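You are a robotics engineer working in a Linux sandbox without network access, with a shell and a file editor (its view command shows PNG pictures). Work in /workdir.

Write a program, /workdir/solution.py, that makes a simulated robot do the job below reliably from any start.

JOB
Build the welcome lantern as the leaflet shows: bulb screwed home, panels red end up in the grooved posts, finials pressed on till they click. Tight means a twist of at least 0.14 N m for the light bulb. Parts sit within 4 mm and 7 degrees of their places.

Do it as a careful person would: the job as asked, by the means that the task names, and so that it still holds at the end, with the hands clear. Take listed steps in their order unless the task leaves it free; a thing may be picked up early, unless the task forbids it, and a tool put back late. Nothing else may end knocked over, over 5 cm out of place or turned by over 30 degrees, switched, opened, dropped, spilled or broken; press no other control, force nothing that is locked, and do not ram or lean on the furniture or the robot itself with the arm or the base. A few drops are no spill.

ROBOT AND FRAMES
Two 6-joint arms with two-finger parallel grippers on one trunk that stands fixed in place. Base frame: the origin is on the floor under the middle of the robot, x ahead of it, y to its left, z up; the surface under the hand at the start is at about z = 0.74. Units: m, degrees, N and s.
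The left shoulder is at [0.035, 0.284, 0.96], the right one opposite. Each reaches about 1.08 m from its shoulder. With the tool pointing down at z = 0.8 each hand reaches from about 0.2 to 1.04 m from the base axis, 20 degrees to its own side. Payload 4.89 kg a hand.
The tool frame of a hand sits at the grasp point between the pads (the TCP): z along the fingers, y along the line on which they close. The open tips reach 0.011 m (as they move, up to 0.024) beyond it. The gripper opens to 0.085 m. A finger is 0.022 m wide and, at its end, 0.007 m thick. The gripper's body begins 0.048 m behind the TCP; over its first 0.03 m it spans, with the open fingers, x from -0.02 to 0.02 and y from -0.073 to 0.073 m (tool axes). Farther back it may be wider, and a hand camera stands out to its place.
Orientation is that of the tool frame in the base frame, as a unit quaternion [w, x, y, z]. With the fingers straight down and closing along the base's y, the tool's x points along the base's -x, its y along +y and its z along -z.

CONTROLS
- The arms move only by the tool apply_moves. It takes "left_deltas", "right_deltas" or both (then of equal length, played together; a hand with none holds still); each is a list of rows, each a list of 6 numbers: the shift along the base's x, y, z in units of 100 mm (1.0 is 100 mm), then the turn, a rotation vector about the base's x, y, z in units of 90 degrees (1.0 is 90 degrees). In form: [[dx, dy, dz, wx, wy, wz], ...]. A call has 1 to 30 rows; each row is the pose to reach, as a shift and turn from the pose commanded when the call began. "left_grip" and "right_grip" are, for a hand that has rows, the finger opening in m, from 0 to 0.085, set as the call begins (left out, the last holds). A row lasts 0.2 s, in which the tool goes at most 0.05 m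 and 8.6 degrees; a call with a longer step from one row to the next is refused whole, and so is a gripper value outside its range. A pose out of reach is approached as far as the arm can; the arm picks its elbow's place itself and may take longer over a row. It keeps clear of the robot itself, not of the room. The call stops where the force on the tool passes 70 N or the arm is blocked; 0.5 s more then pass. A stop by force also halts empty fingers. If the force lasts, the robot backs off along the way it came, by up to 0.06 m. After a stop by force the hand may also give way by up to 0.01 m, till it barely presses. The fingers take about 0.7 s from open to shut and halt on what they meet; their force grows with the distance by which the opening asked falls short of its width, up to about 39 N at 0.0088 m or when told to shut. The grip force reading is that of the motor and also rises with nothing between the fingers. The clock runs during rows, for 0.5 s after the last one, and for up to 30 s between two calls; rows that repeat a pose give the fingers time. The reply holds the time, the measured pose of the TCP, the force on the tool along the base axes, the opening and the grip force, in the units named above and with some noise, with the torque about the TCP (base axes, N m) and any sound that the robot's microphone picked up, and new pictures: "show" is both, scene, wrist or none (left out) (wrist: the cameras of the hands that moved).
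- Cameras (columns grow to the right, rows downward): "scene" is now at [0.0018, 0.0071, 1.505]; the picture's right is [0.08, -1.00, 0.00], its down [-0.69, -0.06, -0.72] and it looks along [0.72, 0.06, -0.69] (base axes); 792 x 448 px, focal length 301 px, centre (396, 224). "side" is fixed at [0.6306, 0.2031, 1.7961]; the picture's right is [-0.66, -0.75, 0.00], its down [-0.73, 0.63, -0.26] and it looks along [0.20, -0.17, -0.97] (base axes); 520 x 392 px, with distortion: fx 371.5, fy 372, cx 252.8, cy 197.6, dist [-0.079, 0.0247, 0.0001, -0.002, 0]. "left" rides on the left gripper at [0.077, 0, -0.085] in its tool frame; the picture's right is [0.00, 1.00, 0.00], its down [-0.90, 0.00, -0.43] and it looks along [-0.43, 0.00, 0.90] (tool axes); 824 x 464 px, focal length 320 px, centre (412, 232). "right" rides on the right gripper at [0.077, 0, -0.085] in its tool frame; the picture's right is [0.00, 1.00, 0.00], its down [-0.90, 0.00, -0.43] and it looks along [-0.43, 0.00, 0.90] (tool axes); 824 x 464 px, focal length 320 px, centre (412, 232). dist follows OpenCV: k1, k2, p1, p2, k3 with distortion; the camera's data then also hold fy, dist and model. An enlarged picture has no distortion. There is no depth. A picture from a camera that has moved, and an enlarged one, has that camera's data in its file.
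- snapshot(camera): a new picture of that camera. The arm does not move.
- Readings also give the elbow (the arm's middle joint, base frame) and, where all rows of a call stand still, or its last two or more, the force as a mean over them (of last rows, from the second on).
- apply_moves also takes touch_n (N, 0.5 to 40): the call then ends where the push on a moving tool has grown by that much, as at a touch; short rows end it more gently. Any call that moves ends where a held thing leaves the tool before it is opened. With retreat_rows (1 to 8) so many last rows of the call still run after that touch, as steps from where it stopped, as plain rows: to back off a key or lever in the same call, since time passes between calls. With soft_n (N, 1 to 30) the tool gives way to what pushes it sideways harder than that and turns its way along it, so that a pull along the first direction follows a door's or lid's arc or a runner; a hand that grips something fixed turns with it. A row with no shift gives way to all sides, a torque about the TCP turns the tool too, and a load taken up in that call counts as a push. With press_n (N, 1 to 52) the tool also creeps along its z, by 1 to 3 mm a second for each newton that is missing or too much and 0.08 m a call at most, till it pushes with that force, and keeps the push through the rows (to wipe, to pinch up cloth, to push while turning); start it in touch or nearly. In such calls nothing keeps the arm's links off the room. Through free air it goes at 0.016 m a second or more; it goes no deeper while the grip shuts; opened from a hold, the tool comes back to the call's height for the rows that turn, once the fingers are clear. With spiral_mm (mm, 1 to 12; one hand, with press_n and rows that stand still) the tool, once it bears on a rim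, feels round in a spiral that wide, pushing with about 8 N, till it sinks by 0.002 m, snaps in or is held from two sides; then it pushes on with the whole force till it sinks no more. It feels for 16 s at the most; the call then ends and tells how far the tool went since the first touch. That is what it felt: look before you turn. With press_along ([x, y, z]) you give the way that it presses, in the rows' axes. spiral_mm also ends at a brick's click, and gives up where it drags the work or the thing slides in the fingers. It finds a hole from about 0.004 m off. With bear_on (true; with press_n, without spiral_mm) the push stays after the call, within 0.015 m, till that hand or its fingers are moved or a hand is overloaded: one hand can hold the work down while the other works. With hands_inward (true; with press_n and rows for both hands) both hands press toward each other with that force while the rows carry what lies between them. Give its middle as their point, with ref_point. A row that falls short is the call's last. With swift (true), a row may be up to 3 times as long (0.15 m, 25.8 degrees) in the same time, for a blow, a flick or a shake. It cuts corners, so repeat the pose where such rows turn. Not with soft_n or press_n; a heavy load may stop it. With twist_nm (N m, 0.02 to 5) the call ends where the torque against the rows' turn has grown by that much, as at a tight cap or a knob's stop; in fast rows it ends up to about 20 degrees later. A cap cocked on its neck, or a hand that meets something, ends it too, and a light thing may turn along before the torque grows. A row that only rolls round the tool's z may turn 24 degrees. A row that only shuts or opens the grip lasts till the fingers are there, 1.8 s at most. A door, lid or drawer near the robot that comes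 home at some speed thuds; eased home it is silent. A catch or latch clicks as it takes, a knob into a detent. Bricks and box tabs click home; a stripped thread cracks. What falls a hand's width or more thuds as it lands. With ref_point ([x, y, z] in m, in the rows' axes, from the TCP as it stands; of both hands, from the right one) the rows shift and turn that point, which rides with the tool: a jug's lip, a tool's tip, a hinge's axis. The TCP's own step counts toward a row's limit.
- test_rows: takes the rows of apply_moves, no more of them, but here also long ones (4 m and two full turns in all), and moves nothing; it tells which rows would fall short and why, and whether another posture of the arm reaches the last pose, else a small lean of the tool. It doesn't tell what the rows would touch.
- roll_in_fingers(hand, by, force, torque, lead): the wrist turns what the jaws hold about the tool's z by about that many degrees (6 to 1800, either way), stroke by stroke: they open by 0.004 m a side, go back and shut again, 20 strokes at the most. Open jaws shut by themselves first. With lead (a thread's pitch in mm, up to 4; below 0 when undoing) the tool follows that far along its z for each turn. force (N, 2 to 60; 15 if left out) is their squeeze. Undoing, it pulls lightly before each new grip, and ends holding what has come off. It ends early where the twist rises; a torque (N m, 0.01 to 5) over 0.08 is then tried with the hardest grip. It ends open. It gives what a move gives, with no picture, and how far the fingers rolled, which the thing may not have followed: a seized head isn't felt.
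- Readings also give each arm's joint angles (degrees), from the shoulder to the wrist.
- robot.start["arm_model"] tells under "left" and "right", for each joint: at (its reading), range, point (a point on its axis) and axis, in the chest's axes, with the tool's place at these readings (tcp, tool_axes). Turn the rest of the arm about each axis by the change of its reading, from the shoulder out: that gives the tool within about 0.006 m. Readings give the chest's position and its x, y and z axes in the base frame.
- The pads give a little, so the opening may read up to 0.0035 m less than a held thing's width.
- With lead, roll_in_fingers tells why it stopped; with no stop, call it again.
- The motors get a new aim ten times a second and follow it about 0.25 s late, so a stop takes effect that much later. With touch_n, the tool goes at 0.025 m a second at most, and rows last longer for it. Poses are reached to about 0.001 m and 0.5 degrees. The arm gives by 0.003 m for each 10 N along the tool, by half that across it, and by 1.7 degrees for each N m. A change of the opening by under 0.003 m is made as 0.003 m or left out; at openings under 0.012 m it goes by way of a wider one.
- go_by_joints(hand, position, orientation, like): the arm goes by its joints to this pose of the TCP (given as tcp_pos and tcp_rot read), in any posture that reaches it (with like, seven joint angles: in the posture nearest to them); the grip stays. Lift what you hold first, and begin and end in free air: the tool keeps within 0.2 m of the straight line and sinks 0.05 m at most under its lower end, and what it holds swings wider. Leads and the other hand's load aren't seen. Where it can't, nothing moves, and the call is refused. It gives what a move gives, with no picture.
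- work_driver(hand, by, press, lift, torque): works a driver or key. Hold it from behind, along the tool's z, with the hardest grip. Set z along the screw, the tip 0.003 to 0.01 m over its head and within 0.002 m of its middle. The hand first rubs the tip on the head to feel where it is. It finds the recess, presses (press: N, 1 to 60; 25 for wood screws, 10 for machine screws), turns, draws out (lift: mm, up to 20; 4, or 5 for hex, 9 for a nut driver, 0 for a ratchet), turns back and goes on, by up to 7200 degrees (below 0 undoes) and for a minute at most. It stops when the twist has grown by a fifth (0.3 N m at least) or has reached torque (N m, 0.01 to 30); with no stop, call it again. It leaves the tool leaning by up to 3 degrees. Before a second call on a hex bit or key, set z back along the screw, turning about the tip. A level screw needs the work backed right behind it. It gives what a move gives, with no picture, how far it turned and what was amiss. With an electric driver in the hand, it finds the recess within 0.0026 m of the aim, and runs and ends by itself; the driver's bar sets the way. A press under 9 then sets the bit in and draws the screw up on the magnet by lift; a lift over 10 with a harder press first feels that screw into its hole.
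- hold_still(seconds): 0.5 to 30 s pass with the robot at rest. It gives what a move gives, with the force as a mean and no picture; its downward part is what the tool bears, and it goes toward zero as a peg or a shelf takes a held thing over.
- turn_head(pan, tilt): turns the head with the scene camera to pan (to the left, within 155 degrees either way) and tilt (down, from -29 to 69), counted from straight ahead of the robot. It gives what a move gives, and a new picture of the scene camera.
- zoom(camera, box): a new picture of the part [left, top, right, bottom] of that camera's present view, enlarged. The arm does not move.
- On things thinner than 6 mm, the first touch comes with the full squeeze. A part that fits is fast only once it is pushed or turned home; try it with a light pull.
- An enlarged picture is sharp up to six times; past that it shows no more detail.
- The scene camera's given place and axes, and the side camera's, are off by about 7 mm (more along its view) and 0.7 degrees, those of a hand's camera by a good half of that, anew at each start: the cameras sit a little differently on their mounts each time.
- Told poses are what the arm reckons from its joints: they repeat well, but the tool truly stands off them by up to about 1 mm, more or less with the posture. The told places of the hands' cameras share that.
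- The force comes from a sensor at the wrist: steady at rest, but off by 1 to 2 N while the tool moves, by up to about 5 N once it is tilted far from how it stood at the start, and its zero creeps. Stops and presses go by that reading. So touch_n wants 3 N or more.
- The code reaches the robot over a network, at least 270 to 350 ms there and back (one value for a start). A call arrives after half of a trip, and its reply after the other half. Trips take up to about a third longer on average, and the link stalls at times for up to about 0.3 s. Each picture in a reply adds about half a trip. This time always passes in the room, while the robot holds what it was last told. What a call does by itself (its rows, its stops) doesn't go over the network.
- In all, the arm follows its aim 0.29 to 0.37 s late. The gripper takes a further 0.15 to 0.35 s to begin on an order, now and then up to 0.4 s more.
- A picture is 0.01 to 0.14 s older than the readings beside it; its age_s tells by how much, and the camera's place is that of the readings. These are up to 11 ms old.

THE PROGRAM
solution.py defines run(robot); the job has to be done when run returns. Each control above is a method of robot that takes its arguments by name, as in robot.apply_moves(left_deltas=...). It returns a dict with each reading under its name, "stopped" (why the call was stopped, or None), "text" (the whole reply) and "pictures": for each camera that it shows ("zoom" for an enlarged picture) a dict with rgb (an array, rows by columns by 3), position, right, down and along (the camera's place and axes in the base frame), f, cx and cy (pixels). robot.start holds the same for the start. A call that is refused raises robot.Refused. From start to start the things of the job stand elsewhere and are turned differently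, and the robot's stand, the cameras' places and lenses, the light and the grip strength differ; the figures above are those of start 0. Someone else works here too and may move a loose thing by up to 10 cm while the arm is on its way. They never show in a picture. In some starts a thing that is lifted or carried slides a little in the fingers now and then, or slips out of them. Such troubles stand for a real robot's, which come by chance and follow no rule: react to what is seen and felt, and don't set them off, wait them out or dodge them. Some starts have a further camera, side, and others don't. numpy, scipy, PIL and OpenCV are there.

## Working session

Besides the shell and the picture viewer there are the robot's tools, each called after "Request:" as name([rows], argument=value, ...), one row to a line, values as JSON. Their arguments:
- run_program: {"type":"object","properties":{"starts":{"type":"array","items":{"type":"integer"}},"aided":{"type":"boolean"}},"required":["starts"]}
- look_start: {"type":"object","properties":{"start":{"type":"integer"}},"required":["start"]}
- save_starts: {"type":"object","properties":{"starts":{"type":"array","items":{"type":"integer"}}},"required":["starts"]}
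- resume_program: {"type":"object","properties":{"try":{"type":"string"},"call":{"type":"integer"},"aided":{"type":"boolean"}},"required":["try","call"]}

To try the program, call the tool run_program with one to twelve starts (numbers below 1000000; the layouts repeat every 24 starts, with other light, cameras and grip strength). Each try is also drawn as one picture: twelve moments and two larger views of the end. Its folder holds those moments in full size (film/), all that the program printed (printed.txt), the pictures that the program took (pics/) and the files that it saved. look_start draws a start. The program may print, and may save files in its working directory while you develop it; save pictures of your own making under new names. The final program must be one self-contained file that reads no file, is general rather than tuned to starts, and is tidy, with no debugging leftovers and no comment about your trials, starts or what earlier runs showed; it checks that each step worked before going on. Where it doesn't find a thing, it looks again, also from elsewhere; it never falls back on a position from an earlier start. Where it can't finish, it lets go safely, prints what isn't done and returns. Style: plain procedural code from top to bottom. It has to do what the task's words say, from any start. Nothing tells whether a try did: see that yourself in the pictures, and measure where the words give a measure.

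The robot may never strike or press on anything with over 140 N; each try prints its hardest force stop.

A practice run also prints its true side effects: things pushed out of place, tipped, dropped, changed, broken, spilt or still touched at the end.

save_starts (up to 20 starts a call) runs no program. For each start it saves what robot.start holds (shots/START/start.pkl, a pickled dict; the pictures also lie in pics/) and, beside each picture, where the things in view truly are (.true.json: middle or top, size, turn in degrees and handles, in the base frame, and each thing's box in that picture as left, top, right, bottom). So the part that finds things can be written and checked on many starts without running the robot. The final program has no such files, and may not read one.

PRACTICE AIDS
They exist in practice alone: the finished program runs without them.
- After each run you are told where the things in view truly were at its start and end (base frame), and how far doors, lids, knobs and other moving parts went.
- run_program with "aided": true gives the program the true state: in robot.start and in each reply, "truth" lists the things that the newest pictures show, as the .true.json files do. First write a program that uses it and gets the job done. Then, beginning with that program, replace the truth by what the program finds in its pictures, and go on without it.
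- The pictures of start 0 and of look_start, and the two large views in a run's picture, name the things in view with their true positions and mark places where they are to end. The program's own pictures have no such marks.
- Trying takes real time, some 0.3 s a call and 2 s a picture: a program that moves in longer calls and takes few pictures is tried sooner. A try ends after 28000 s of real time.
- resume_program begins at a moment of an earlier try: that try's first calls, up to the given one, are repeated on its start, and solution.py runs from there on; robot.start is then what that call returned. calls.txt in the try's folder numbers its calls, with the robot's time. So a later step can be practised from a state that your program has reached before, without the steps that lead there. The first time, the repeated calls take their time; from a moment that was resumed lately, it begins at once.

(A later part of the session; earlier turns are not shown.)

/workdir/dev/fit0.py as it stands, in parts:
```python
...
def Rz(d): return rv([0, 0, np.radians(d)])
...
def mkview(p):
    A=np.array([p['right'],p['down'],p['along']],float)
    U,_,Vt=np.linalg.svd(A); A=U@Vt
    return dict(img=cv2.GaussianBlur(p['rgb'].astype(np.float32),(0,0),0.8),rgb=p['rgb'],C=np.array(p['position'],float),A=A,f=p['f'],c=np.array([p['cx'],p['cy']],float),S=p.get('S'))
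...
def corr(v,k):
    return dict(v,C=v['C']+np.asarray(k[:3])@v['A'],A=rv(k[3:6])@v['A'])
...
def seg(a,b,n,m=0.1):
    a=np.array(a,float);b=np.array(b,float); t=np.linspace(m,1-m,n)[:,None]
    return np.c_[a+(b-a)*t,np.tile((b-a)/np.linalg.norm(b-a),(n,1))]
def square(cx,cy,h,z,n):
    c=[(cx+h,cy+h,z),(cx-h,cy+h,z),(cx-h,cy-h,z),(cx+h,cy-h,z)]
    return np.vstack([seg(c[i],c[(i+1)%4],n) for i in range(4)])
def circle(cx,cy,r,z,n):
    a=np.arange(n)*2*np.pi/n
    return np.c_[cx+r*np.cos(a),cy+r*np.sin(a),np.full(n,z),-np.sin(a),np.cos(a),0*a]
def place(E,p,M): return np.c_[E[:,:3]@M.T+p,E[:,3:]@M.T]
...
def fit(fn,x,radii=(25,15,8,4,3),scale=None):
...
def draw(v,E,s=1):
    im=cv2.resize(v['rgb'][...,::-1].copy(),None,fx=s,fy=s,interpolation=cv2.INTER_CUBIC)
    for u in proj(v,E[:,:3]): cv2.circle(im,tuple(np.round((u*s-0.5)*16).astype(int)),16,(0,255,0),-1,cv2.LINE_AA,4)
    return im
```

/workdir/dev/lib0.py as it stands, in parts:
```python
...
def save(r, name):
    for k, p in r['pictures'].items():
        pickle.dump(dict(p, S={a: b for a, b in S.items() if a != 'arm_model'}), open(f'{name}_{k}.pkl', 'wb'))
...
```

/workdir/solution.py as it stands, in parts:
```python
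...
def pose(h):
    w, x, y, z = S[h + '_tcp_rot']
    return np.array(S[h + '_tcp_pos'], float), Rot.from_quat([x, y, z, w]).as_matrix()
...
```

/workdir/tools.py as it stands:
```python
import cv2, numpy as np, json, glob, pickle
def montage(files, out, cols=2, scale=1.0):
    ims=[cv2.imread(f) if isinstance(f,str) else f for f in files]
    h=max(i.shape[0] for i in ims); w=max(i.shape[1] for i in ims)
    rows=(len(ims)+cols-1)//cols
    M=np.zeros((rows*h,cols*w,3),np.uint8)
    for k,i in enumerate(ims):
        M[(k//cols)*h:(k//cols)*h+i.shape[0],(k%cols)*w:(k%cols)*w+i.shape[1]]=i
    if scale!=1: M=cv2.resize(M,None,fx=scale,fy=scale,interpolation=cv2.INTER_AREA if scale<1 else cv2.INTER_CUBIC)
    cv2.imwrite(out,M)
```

```bash
cd /workdir; d=$(ls -d runs/* | tail -1); ls $d/pics | grep -v json | tr '\n' ' '; python3 -c "
from tools import *
L=lambda n: pickle.load(open('$d/'+n+'_zoom.pkl','rb'))['rgb'][...,::-1]
import glob
z=sorted(glob.glob('$d/pics/*_zoom.png'))
montage([L('frame0'),L('frame2'),L('bulb0'),L('bulb1'),L('post0'),L('post1'),L('held'),z[-1]],'pics/a.png')
"
```

```text
000_left.png 000_right.png 000_scene.png 000_side.png 002_zoom.png 003_zoom.png 007_zoom.png 010_zoom.png 012_zoom.png 016_zoom.png 019_zoom.png 022_zoom.png 024_zoom.png 027_zoom.png 031_zoom.png 033_zoom.png 037_zoom.png 038_zoom.png 041_zoom.png 047_left.png 048_zoom.png 049_zoom.png 
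```

View /workdir/pics/a.png

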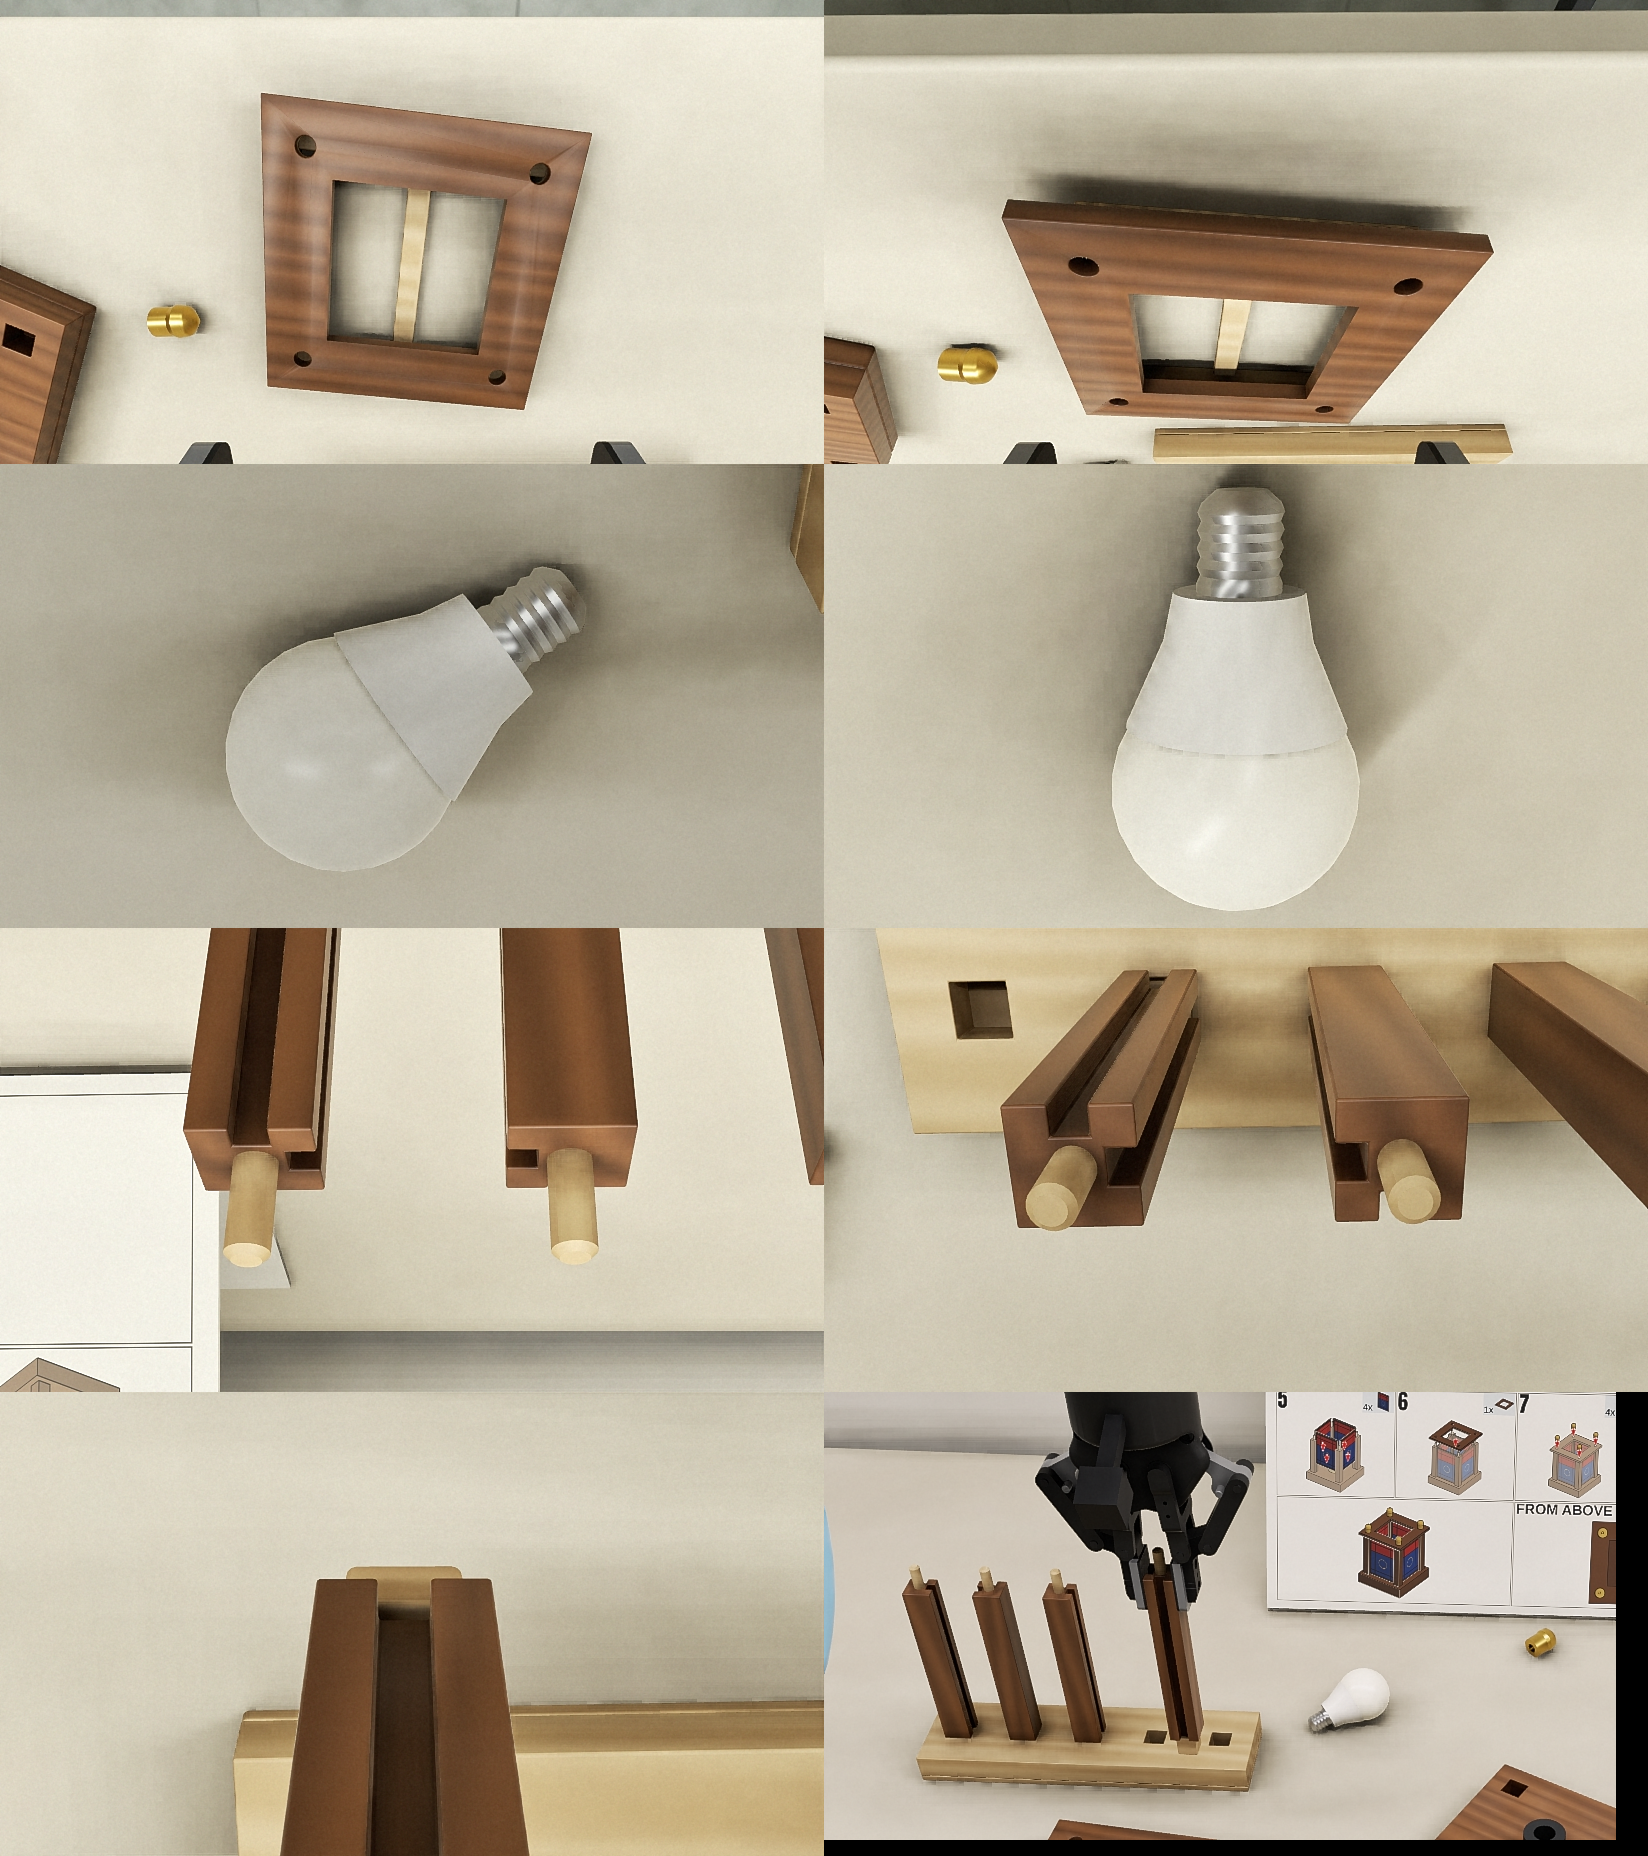

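```bash
cd /workdir/dev; cat > m3.py <<'EOF'
from fit0 import *
import sys; sys.path.insert(0,'/workdir')
from tools import montage
L=lambda n: mkview(pickle.load(open(f'/workdir/runs/005_start0/{n}_zoom.pkl','rb')))
V=[L(f'base{i}') for i in range(5)]
def model(zt,c=.055,s=.00725,R=.0145,r=.0074,hs=.026):
    return np.vstack([square(0,0,0.075,zt,20)]+[square(a*c,b*c,s,zt,4) for a in(-1,1) for b in(-1,1)]+[circle(0,0,R,zt+hs,24)])
def fn0(x):
    E=place(model(0.77),[x[0],x[1],0],Rz(x[2]))
    return [(corr(v,x[3:9]),E) for v in V]
x,r=fit(fn0,[.751,-.001,-118,0,0,0,0,0,0]); print(x.round(4),np.median(abs(r))); k=x[3:9]; np.save('k0l.npy',k)
V=[corr(L(f'frame{i}'),k) for i in range(3)]
def fr(x):
    E=np.vstack([square(0,0,x[4],x[3],20),square(0,0,x[5],x[3],12)]+[circle(a*x[6],b*x[6],x[7],x[3],10) for a in(-1,1) for b in(-1,1)])
    return [(v,place(E,[x[0],x[1],0],Rz(x[2]))) for v in V]
x,r=fit(fr,[.695,.281,-96,.762,.075,.043,.055,.0045],(10,6,4,3,3)); print('frame',x.round(5),np.median(abs(r)))
ims=[draw(*fr(x)[0])]
V=[corr(L(f'post{i}'),k) for i in range(2)]
def top(h,g,d,z):
    c=[(-h,-h),(h,-h),(h,-g),(h-d,-g),(h-d,g),(h,g),(h,h),(g,h),(g,h-d),(-g,h-d),(-g,h),(-h,h)]
    return np.vstack([seg(c[i]+(z,),c[(i+1)%12]+(z,),4,0.2) for i in range(12)])
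def po(x):
    E=np.vstack([top(x[6],x[7],x[8],x[5]),circle(0,0,x[9],x[10],16)])
    E=np.vstack([place(E,[x[0],x[1],0],Rz(x[4]+90)),place(E,[x[2],x[3],0],Rz(x[4]-90))])
    return [(v,E) for v in V]
x,r=fit(po,[.874,.298,.873,.348,1,.889,.01,.003,.005,.0037,.907],(15,10,6,4,3,3)); print('post',x.round(5),np.median(abs(r)))
ims+=[draw(*a) for a in po(x)]
v=corr(L('held'),k); p=np.array(v['S']['left_tcp_pos']); print(p)
def onx(v,uv,x):
    d=np.r_[(np.array(uv)-v['c'])/v['f'],1]@v['A']; return v['C']+d*(x-v['C'][0])/d[0]
for uv,xx in [((317,188),.01),((492,188),.01),((378,188),.01),((431,188),.01),((346,182),.007),((462,182),.007),((404,175),.007)]: print(((onx(v,uv,p[0]-xx)-p)*1e3).round(2))
V=[corr(L(f'bulb{i}'),k) for i in range(2)]
def sph(v,c,R,n=40):
    d=c-v['C'];D=np.linalg.norm(d);d/=D; a=np.cross(d,[1,0,0]);a/=np.linalg.norm(a);b=np.cross(d,a); t=np.arange(n)[:,None]*2*np.pi/n
    return np.c_[c-d*R*R/D+R*np.sqrt(1-R*R/D/D)*(np.cos(t)*a+np.sin(t)*b),-np.sin(t)*a+np.cos(t)*b]
f=lambda x:[(v,sph(v,x[:3],x[3])) for v in V]
x,r=fit(f,[.9435,.149,.7615,.0215]); print('globe',x.round(5),np.median(abs(r)))
ims+=[draw(*f(x)[0])]
def ray(v,uv): 
    d=np.r_[(np.array(uv)-v['c'])/v['f'],1]@v['A']; return d/np.linalg.norm(d)
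def tri(uvs):
    A=sum(np.eye(3)-np.outer(ray(v,u),ray(v,u)) for v,u in zip(V,uvs)); b=sum((np.eye(3)-np.outer(ray(v,u),ray(v,u)))@v['C'] for v,u in zip(V,uvs)); return np.linalg.solve(A,b)
n=tri([(498,179),(415.5,131)]); a=n-x[:3]; print('neck end',n,np.linalg.norm(a),a/np.linalg.norm(a)); a/=np.linalg.norm(a)
v=V[0]; w=x[:3]-v['C']; s=np.cross(a,w); s/=np.linalg.norm(s); nn=np.cross(s,a)
for uv in [(335,169),(422,152),(464,130),(478,145),(515,112),(542,103),(562,107),(586,143),(584,166),(524,209),(533,227),(502,260),(455,337)]:
    d=ray(v,uv); P=v['C']+d*((x[:3]-v['C'])@nn)/(d@nn)-x[:3]; print(round(P@a*1e3,1),round(P@s*1e3,1))
montage(ims,'/workdir/pics/a.png',scale=0.8)
EOF
python3 m3.py
```

```text
[ 7.511000e-01 -1.000000e-03 -1.178713e+02 -0.000000e+00 -1.300000e-03
  3.000000e-03 -3.300000e-03 -1.900000e-03 -3.900000e-03] 0.2224250395547848
frame [ 6.945000e-01  2.806000e-01 -9.640696e+01  7.617800e-01  7.498000e-02
  4.190000e-02  5.509000e-02  4.720000e-03] 0.30406553723208585
post [0.87347 0.29819 0.87261 0.3481  1.37774 0.89194 0.00998 0.00305 0.00489
 0.00364 0.90802] 0.5925015533799731
[0.8002 0.25   0.9596]
[ -10.    -10.23 -130.83]
[ -10.      9.79 -130.61]
[ -10.     -3.24 -130.75]
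[ -10.      2.82 -130.69]
[  -7.     -7.31 -142.8 ]
[  -7.      6.69 -142.64]
[  -7.     -0.31 -145.59]
globe [0.93972 0.14616 0.76027 0.02054] 0.6310545190060115
neck end [0.92304902 0.17300377 0.75093319] 0.03295286633051665 [-0.50582053  0.81474374 -0.28344001]
11.1 18.1
25.3 11.7
33.4 10.6
33.9 7.0
42.4 8.0
47.1 6.5
49.5 4.0
49.3 -3.5
46.7 -6.6
34.0 -6.7
33.5 -10.1
25.7 -11.7
11.3 -18.0
```

View /workdir/pics/a.png

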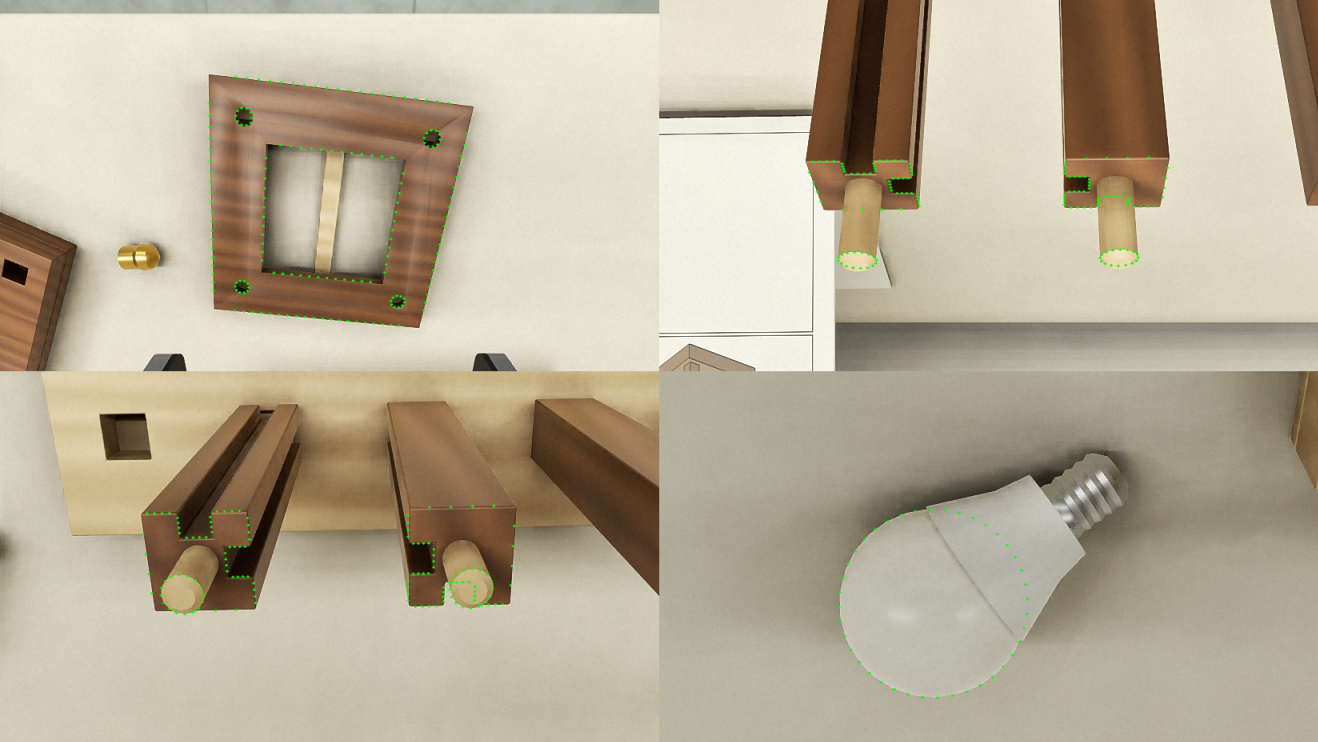

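```bash
cd /workdir
cat > dev/p1_core.py <<'EOF'
"""Builds the welcome lantern: ring, bulb, posts, panels, top frame, finials.

Poses are 4 x 4 matrices in the base frame; lengths are in metres, angles in degrees.
"""
import itertools

import cv2
import numpy as np
from scipy.spatial.transform import Rotation

TABLE = 0.74
X, Y, Z = np.eye(3)
SIDE = {"left": 1, "right": -1}
OTHER = {"left": "right", "right": "left"}

# Arm: upper arm, forearm, sideways offset of the wrist, wrist link, wrist to TCP.
UPPER_ARM, FOREARM, WRIST_OFFSET, WRIST_LINK, TOOL = 0.425, 0.392, 0.134, 0.1, 0.242
ARM_SPAN = 0.808

# What is known at the moment: the robot, its newest readings, the things and what the hands hold.
now = {}
things = {}
held = {}


class Trouble(Exception):
    """A step did not work out."""


# ---------------------------------------------------------------- poses

def unit(v):
    return v / (np.linalg.norm(v, axis=-1, keepdims=True) + 1e-12)


def shift(x=0.0, y=0.0, z=0.0):
    T = np.eye(4)
    T[:3, 3] = x, y, z
    return T


def turn(axis, degrees=1.0):
    T = np.eye(4)
    T[:3, :3] = Rotation.from_rotvec(np.asarray(axis, float) * degrees, degrees=True).as_matrix()
    return T


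def at(point, T):
    """The orientation of T, put at this point."""
    T = T.copy()
    T[..., :3, 3] = point
    return T


def apply(T, points):
    return np.asarray(points, float) @ T[:3, :3].T + T[:3, 3]


def difference(A, B):
    """Shift and rotation vector (degrees) that lead from pose A to pose B."""
    return B[:3, 3] - A[:3, 3], Rotation.from_matrix(B[:3, :3] @ A[:3, :3].T).as_rotvec(degrees=True)


def apart(A, B):
    return tuple(np.linalg.norm(v) for v in difference(A, B))


def heading(v):
    return np.degrees(np.arctan2(v[1], v[0]))


def lean(T):
    """Angle between the z axis of T and the upright."""
    return np.degrees(np.arccos(np.clip(T[..., 2, 2], -1, 1)))


def wrap(angle, period=360):
    return (angle + period / 2) % period - period / 2


DOWN = turn(Y, 180)
inv = np.linalg.inv


def pointing(yaw=0.0, tilt=0.0):
    """Fingers down, then leaning by tilt toward the heading yaw; with tilt > 0 the camera is on the low side."""
    return turn(Z, yaw) @ turn(Y, -tilt) @ DOWN


# ---------------------------------------------------------------- arm model

def shoulder(hand):
    return np.array([0.06, 0.42 * SIDE[hand], 0.96])


def posture(hand, T):
    """Arm postures for tool poses: pan, reach and height of the forearm's end, dip, swing and roll of the wrist."""
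    T = np.reshape(T, (-1, 4, 4))
    wrist = T[:, :3, 3] - TOOL * T[:, :3, 2] - shoulder(hand)
    radius = np.maximum(np.hypot(wrist[:, 0], wrist[:, 1]), WRIST_OFFSET)
    pan = np.arctan2(wrist[:, 1], wrist[:, 0]) + SIDE[hand] * np.arcsin(WRIST_OFFSET / radius)
    M = Rotation.from_euler("z", -pan[:, None]).as_matrix() @ T[:, :3, :3] @ DOWN[:3, :3]
    dip = np.arctan2(M[:, 0, 2], M[:, 2, 2])
    swing = np.arcsin(np.clip(-M[:, 1, 2], -1, 1))
    roll = np.arctan2(M[:, 1, 0], M[:, 1, 1])
    reach = np.sqrt(radius ** 2 - WRIST_OFFSET ** 2) - WRIST_LINK * np.cos(dip)
    return np.stack([pan, reach, wrist[:, 2] + WRIST_LINK * np.sin(dip), dip, swing, roll], 1)


def within_reach(Q, span=ARM_SPAN):
    stretch = np.hypot(Q[:, 1], Q[:, 2])
    dip, swing, roll = np.degrees(Q[:, 3:]).T
    return (stretch < span) & (Q[:, 1] > 0.2) & (dip > -100) & (dip < 70) & (abs(swing) < 66) & (abs(roll) < 168)


def arm_links(hand, Q):
    """Tool poses for postures, and points along the forearm and the wrist."""
    pan, reach, height, dip = Q[:, 0:1], Q[:, 1:2], Q[:, 2:3], Q[:, 3:4]
    out = np.cos(pan) * X + np.sin(pan) * Y
    inward = SIDE[hand] * (np.sin(pan) * X - np.cos(pan) * Y)
    stretch = np.minimum(np.hypot(reach, height), UPPER_ARM + FOREARM)
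    raised = np.arctan2(height, reach) + np.arccos(
        np.clip((stretch ** 2 + UPPER_ARM ** 2 - FOREARM ** 2) / (2 * stretch * UPPER_ARM), -1, 1))
    elbow = shoulder(hand) + UPPER_ARM * (np.cos(raised) * out + np.sin(raised) * Z)
    end = shoulder(hand) + reach * out + height * Z
    bend = end + WRIST_OFFSET * inward
    wrist = bend + WRIST_LINK * (np.cos(dip) * out - np.sin(dip) * Z)
    T = np.tile(np.eye(4), (len(Q), 1, 1))
    T[:, :3, :3] = (Rotation.from_euler("z", pan) * Rotation.from_euler("YXZ", Q[:, 3:])).as_matrix() @ DOWN[:3, :3]
    T[:, :3, 3] = wrist + TOOL * T[:, :3, 2]
    points = [elbow + (end - elbow) * k for k in (0.2, 0.4, 0.6, 0.8, 1)]
    return T, np.stack(points + [(end + bend) / 2, bend, 1.2 * bend - 0.2 * wrist, wrist], 1)


def fingertip(width):
    """How far the fingers reach beyond the TCP at this opening."""
    return np.sqrt(0.0575 ** 2 - (width / 2 - 0.0055) ** 2) - 0.033


def gripper_balls(width):
    """The gripper and its camera as balls (x, y, z, radius) in the tool frame."""
    tip, y = fingertip(width), width / 2
    half = [(0.0075, y + 0.0035, tip - d, 0.0035) for d in (0.006, 0.013, 0.02, 0.027, 0.034)]
    half += [(0.003, y + 0.0035, tip - 0.0035, 0.0035), (0.002, y + 0.007, tip - 0.018, 0.006),
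             (0.002, y + 0.008, tip - 0.03, 0.007), (0.007, y + 0.008, tip - 0.044, 0.012),
             (0.006, y + 0.023, tip - 0.051, 0.009), (0.004, y / 2 + 0.037, -0.055, 0.014),
             (0.002, y / 4 + 0.043, -0.075, 0.018), (0, 0.015, -0.068, 0.02)]
    balls = [(a * x, b * y, z, r) for x, y, z, r in half for a in (-1, 1) for b in (-1, 1)]
    balls += [(0, 0, z, 0.042) for z in (-0.108, -0.14, -0.17, -0.2)] + [(0, 0, -0.26, 0.05)]
    return np.array(balls + [(0.081, 0, -0.095, 0.027), (0.058, 0, -0.12, 0.02)])


# ---------------------------------------------------------------- the things' bulk

# Boxes (middle, half size) in each kind's own frame. Origins: base and frame, middle of the top face;
# ring and finial, middle of the underside; bulb, middle of the globe; post and panel, middle of the top
# of the body; racks and leaflet, on the table. The z axis is the one that points up in the lantern.
BULK = {
    "base": [((0, 0, -0.015), (0.075, 0.075, 0.015)), ((0, 0, 0.013), (0.0145, 0.0145, 0.013))],
    "ring": [((0, 0, 0.007), (0.024, 0.024, 0.007))],
    "bulb": [((0, 0, 0), (0.019, 0.019, 0.02)), ((0, 0, -0.035), (0.01, 0.01, 0.015))],
    "post": [((0, 0, -0.065), (0.01, 0.01, 0.065)), ((0, 0, -0.137), (0.007, 0.007, 0.008)),
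             ((0, 0, 0.009), (0.0036, 0.0036, 0.009))],
    "panel": [((0, 0, -0.064), (0.049, 0.002, 0.064))],
    "frame": [((0, 0, -0.004), (0.075, 0.075, 0.004))],
    "finial": [((0, 0, 0.013), (0.009, 0.009, 0.013))],
    "post rack": [((0, 0, 0.011), (0.04, 0.13, 0.011))],
    "panel rack": [((0, 0, 0.01), (0.065, 0.11, 0.01))],
    "spacer": [((0, 0, 0.007), (0.07, 0.07, 0.007))],
    "leaflet": [((0.15, 0, 0.15), (0.15, 0.22, 0.15))],
}


def kind_of(name):
    return name.rstrip("0123456789 ")


def bulk_balls(name, T):
    """Points on a thing's boxes as small balls, placed by T."""
    points = []
    for middle, half in BULK[kind_of(name)]:
        steps = [np.linspace(-h, h, int(h / 0.012) + 2) for h in half]
        points += [np.add(middle, p) for p in itertools.product(*steps)]
    return np.c_[apply(T, points), np.zeros(len(points))]


def distance_to_things(points, ignore=(), table=True):
    """Distance of each point from the nearest thing that is not ignored or held."""
    gap = points[..., 2] - TABLE if table else np.full(points.shape[:-1], 1.0)
    carried = [name for name, _ in held.values()]
    for name, T in things.items():
        if name not in ignore and name not in carried:
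            local = (points - T[:3, 3]) @ T[:3, :3]
            for middle, half in BULK[kind_of(name)]:
                beyond = abs(local - middle) - half
                gap = np.minimum(gap, np.linalg.norm(np.maximum(beyond, 0), axis=-1) + np.minimum(beyond.max(-1), 0))
    return gap


def clearance(hand, Q, width, ignore=(), load=None, table=True):
    """For each posture, the room left round the arm, the gripper and the load (balls in the tool frame)."""
    T, links = arm_links(hand, Q)
    balls = gripper_balls(width) if load is None else np.vstack([gripper_balls(width), load])
    centres = balls[:, :3] @ T[:, :3, :3].transpose(0, 2, 1) + T[:, None, :3, 3]
    gripper = (distance_to_things(centres, ignore, table) - balls[:, 3]).min(1)
    return np.minimum(gripper, distance_to_things(links, ignore).min(1) - 0.07)


def feasible(hand, T, width, ignore=(), room=0.003):
    """Which of these tool poses the arm can take with that much room from the things."""
    Q = posture(hand, T)
    good = within_reach(Q)
    if good.any():
        good[good] = clearance(hand, Q[good], width, ignore, table=False) > room
    return good


# ---------------------------------------------------------------- moving

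def call(control, **arguments):
    """Uses one of the robot's controls and keeps its readings."""
    try:
        reply = getattr(now["robot"], control)(**arguments)
    except now["robot"].Refused as refusal:
        raise Trouble(f"{control} was refused: {refusal}") from refusal
    now.update(reply)
    return reply


def tool(hand):
    w, x, y, z = now[hand + "_tcp_rot"]
    T = shift(*now[hand + "_tcp_pos"])
    T[:3, :3] = Rotation.from_quat([x, y, z, w]).as_matrix()
    return T


def opening(hand):
    return float(now[hand + "_width"])


def force(hand):
    return np.array(now[hand + "_force"], float)


def play(hand, poses, grip=None, **options):
    """Runs through these poses, one a row. Returns why the robot stopped early, or None."""
    for first in range(0, len(poses), 30):
        start = tool(hand)
        steps = [difference(start, T) for T in poses[first:first + 30]]
        arguments = {hand + "_deltas": [[float(v) for v in np.r_[d * 10, w / 90]] for d, w in steps]}
        if grip is not None and first == 0:
            arguments[hand + "_grip"] = float(grip)
        stopped = call("apply_moves", **arguments, **options)["stopped"]
        if stopped:
            return stopped
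    return None


def straight(hand, goal, step=0.02, rest=1, grip=None, **options):
    """A straight move with rows of at most that length, then some rows of rest."""
    start = tool(hand)
    d, w = difference(start, goal)
    n = int(max(np.linalg.norm(d) / step, np.linalg.norm(w) / 6)) + 1
    poses = [at(start[:3, 3] + d * k / n, turn(w, k / n) @ start) for k in range(1, n + 1)]
    return play(hand, poses + [goal] * rest, grip, **options)


def settle(hand, goal):
    """Takes up what the arm still lacks of a pose in free air."""
    for _ in range(3):
        distance, angle = apart(tool(hand), goal)
        if distance < 0.0003 and angle < 0.15:
            return
        straight(hand, goal)


def set_grip(hand, width):
    play(hand, [tool(hand)] * 4, width)


def route(hand, goal, width):
    """Postures along a free way to the goal: straight if it can be, else raised and drawn in."""
    first, last = posture(hand, tool(hand))[0], posture(hand, goal)[0]
    load = bulk_balls(*held[hand]) if hand in held else None
    ends = clearance(hand, np.array([first, last]), width, load=load)

    def via(q, rise, back):
        height = min(q[2] + rise, 0.6)
        return np.r_[q[0], min(max(q[1] - back, 0.25), np.sqrt(ARM_SPAN ** 2 - height ** 2)), height, q[3:]]

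    rises = (0, 0.04, 0.09, 0.15, 0.23, 0.32)
    ways = sorted(itertools.product(rises, rises, (0, 0.12)), key=sum)
    best = (-1.0, None)
    for up, over, back in ways:
        corners = [first, via(first, up, 0), via(first, up, back), via(last, over, back), via(last, over, 0), last]
        Q = np.vstack([np.linspace(a, b, int(np.max(abs(b - a) * [70, 100, 100, 25, 25, 15])) + 2)[1:]
                       for a, b in zip(corners, corners[1:])])
        path = arm_links(hand, Q)[0][:, :3, 3]
        wanted = np.minimum(ends[0] + 0.3 * np.linalg.norm(path - tool(hand)[:3, 3], axis=1),
                            ends[1] + 0.3 * np.linalg.norm(path - goal[:3, 3], axis=1))
        room = clearance(hand, Q, width, load=load)
        spare = (room - np.minimum(wanted - 0.003, 0.03)).min()
        if spare >= 0:
            return Q
        if spare > best[0] and room.min() > min(0.008, ends.min() - 0.001):
            best = (spare, Q)
    if best[1] is None:
        raise Trouble("no free way for the " + hand + " hand")
    return best[1]


def travel(hand, goal, grip=None, step=0.036):
    """Takes the hand through free air to a pose."""
    if not within_reach(posture(hand, goal), ARM_SPAN + 0.005)[0]:
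        raise Trouble("a pose is out of reach")
    poses = np.concatenate([[tool(hand)], arm_links(hand, route(hand, goal, max(opening(hand), grip or 0)))[0]])
    pieces = [difference(A, B) for A, B in zip(poses, poses[1:])]
    clock = np.cumsum([0] + [max(np.linalg.norm(d) / step, np.linalg.norm(w) / 7.5, 1e-6) for d, w in pieces])
    ease = [0.3, 0.9] if clock[-1] > 2 else []
    times = np.linspace(sum(ease[1:]), clock[-1] - sum(ease[1:]), int(clock[-1] - 2 * sum(ease[1:])) + 2)[1:]
    rows = []
    for t in ease + list(times) + [clock[-1] - e for e in ease[:1]]:
        k = min(np.searchsorted(clock, t, side="right"), len(pieces)) - 1
        part = (t - clock[k]) / (clock[k + 1] - clock[k])
        rows.append(at(poses[k][:3, 3] + pieces[k][0] * part, turn(pieces[k][1], part) @ poses[k]))
    stopped = play(hand, rows + [goal] * 2, grip)
    distance, angle = apart(tool(hand), goal)
    if stopped or distance > 0.008 or angle > 3:
        raise Trouble(f"the {hand} hand did not arrive: {stopped}")


def park(hand):
    goal = at((0.5, 0.5 * SIDE[hand], 1.08), pointing())
    if apart(tool(hand), goal)[0] > 0.02:
        travel(hand, goal)
EOF
cat > dev/dbg.py <<'EOF'


# ---- development only
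import pickle, time
def rep(h, tag=''):
    print(tag, 't', now['t'], 'pos', now[h + '_tcp_pos'], 'F', now[h + '_force'], 'T', now[h + '_torque'], 'w', now[h + '_width'], 'gf', now[h + '_grip_force'], [l for l in now['text'].split('\n') if not l.startswith(('left_', 'right_', 't:', 'chest', 'head', 'left joints', 'right joints'))])
def truth(name):
    return [(t['centre'], t['yaw'], t['tilt']) for t in now.get('truth', []) if name in t['name']]
def begin(robot):
    now['robot'] = robot; now.update(robot.start)
def keep(name, reply):
    for k, p in reply['pictures'].items():
        q = dict(p); q['rgb'] = cv2.imencode('.png', p['rgb'])[1]
        pickle.dump(dict(q, truth=reply.get('truth')), open(f'{name}_{k}.pkl', 'wb'))
EOF
cat > dev/e4.py <<'EOF'
def run(robot):
    begin(robot)
    for h in SIDE:
        print(h, np.degrees(posture(h, tool(h))[0]).round(1), now[h+'_joint angles'], arm_links(h, posture(h, tool(h)))[0][0,:3,3], now[h+'_tcp_pos'])
    for h in SIDE:
        travel(h, at((0.74, 0.25*SIDE[h], 1.15), pointing())); rep(h)
    for h in SIDE:
        keep('A'+h, call('snapshot', camera=h))
        keep('B'+h, call('zoom', camera=h, box=[130, 0, 694, 318]))
    for h in SIDE:
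        travel(h, at((0.82, 0.2*SIDE[h], 1.06), pointing(-25*SIDE[h], 8))); rep(h)
        keep('C'+h, call('zoom', camera=h, box=[130, 0, 694, 318]))
        park(h)
    keep('D', call('zoom', camera='scene', box=[236, 90, 556, 290]))
EOF
cat dev/p1_core.py dev/dbg.py dev/e4.py > solution.py
```

```text
(no output)
```

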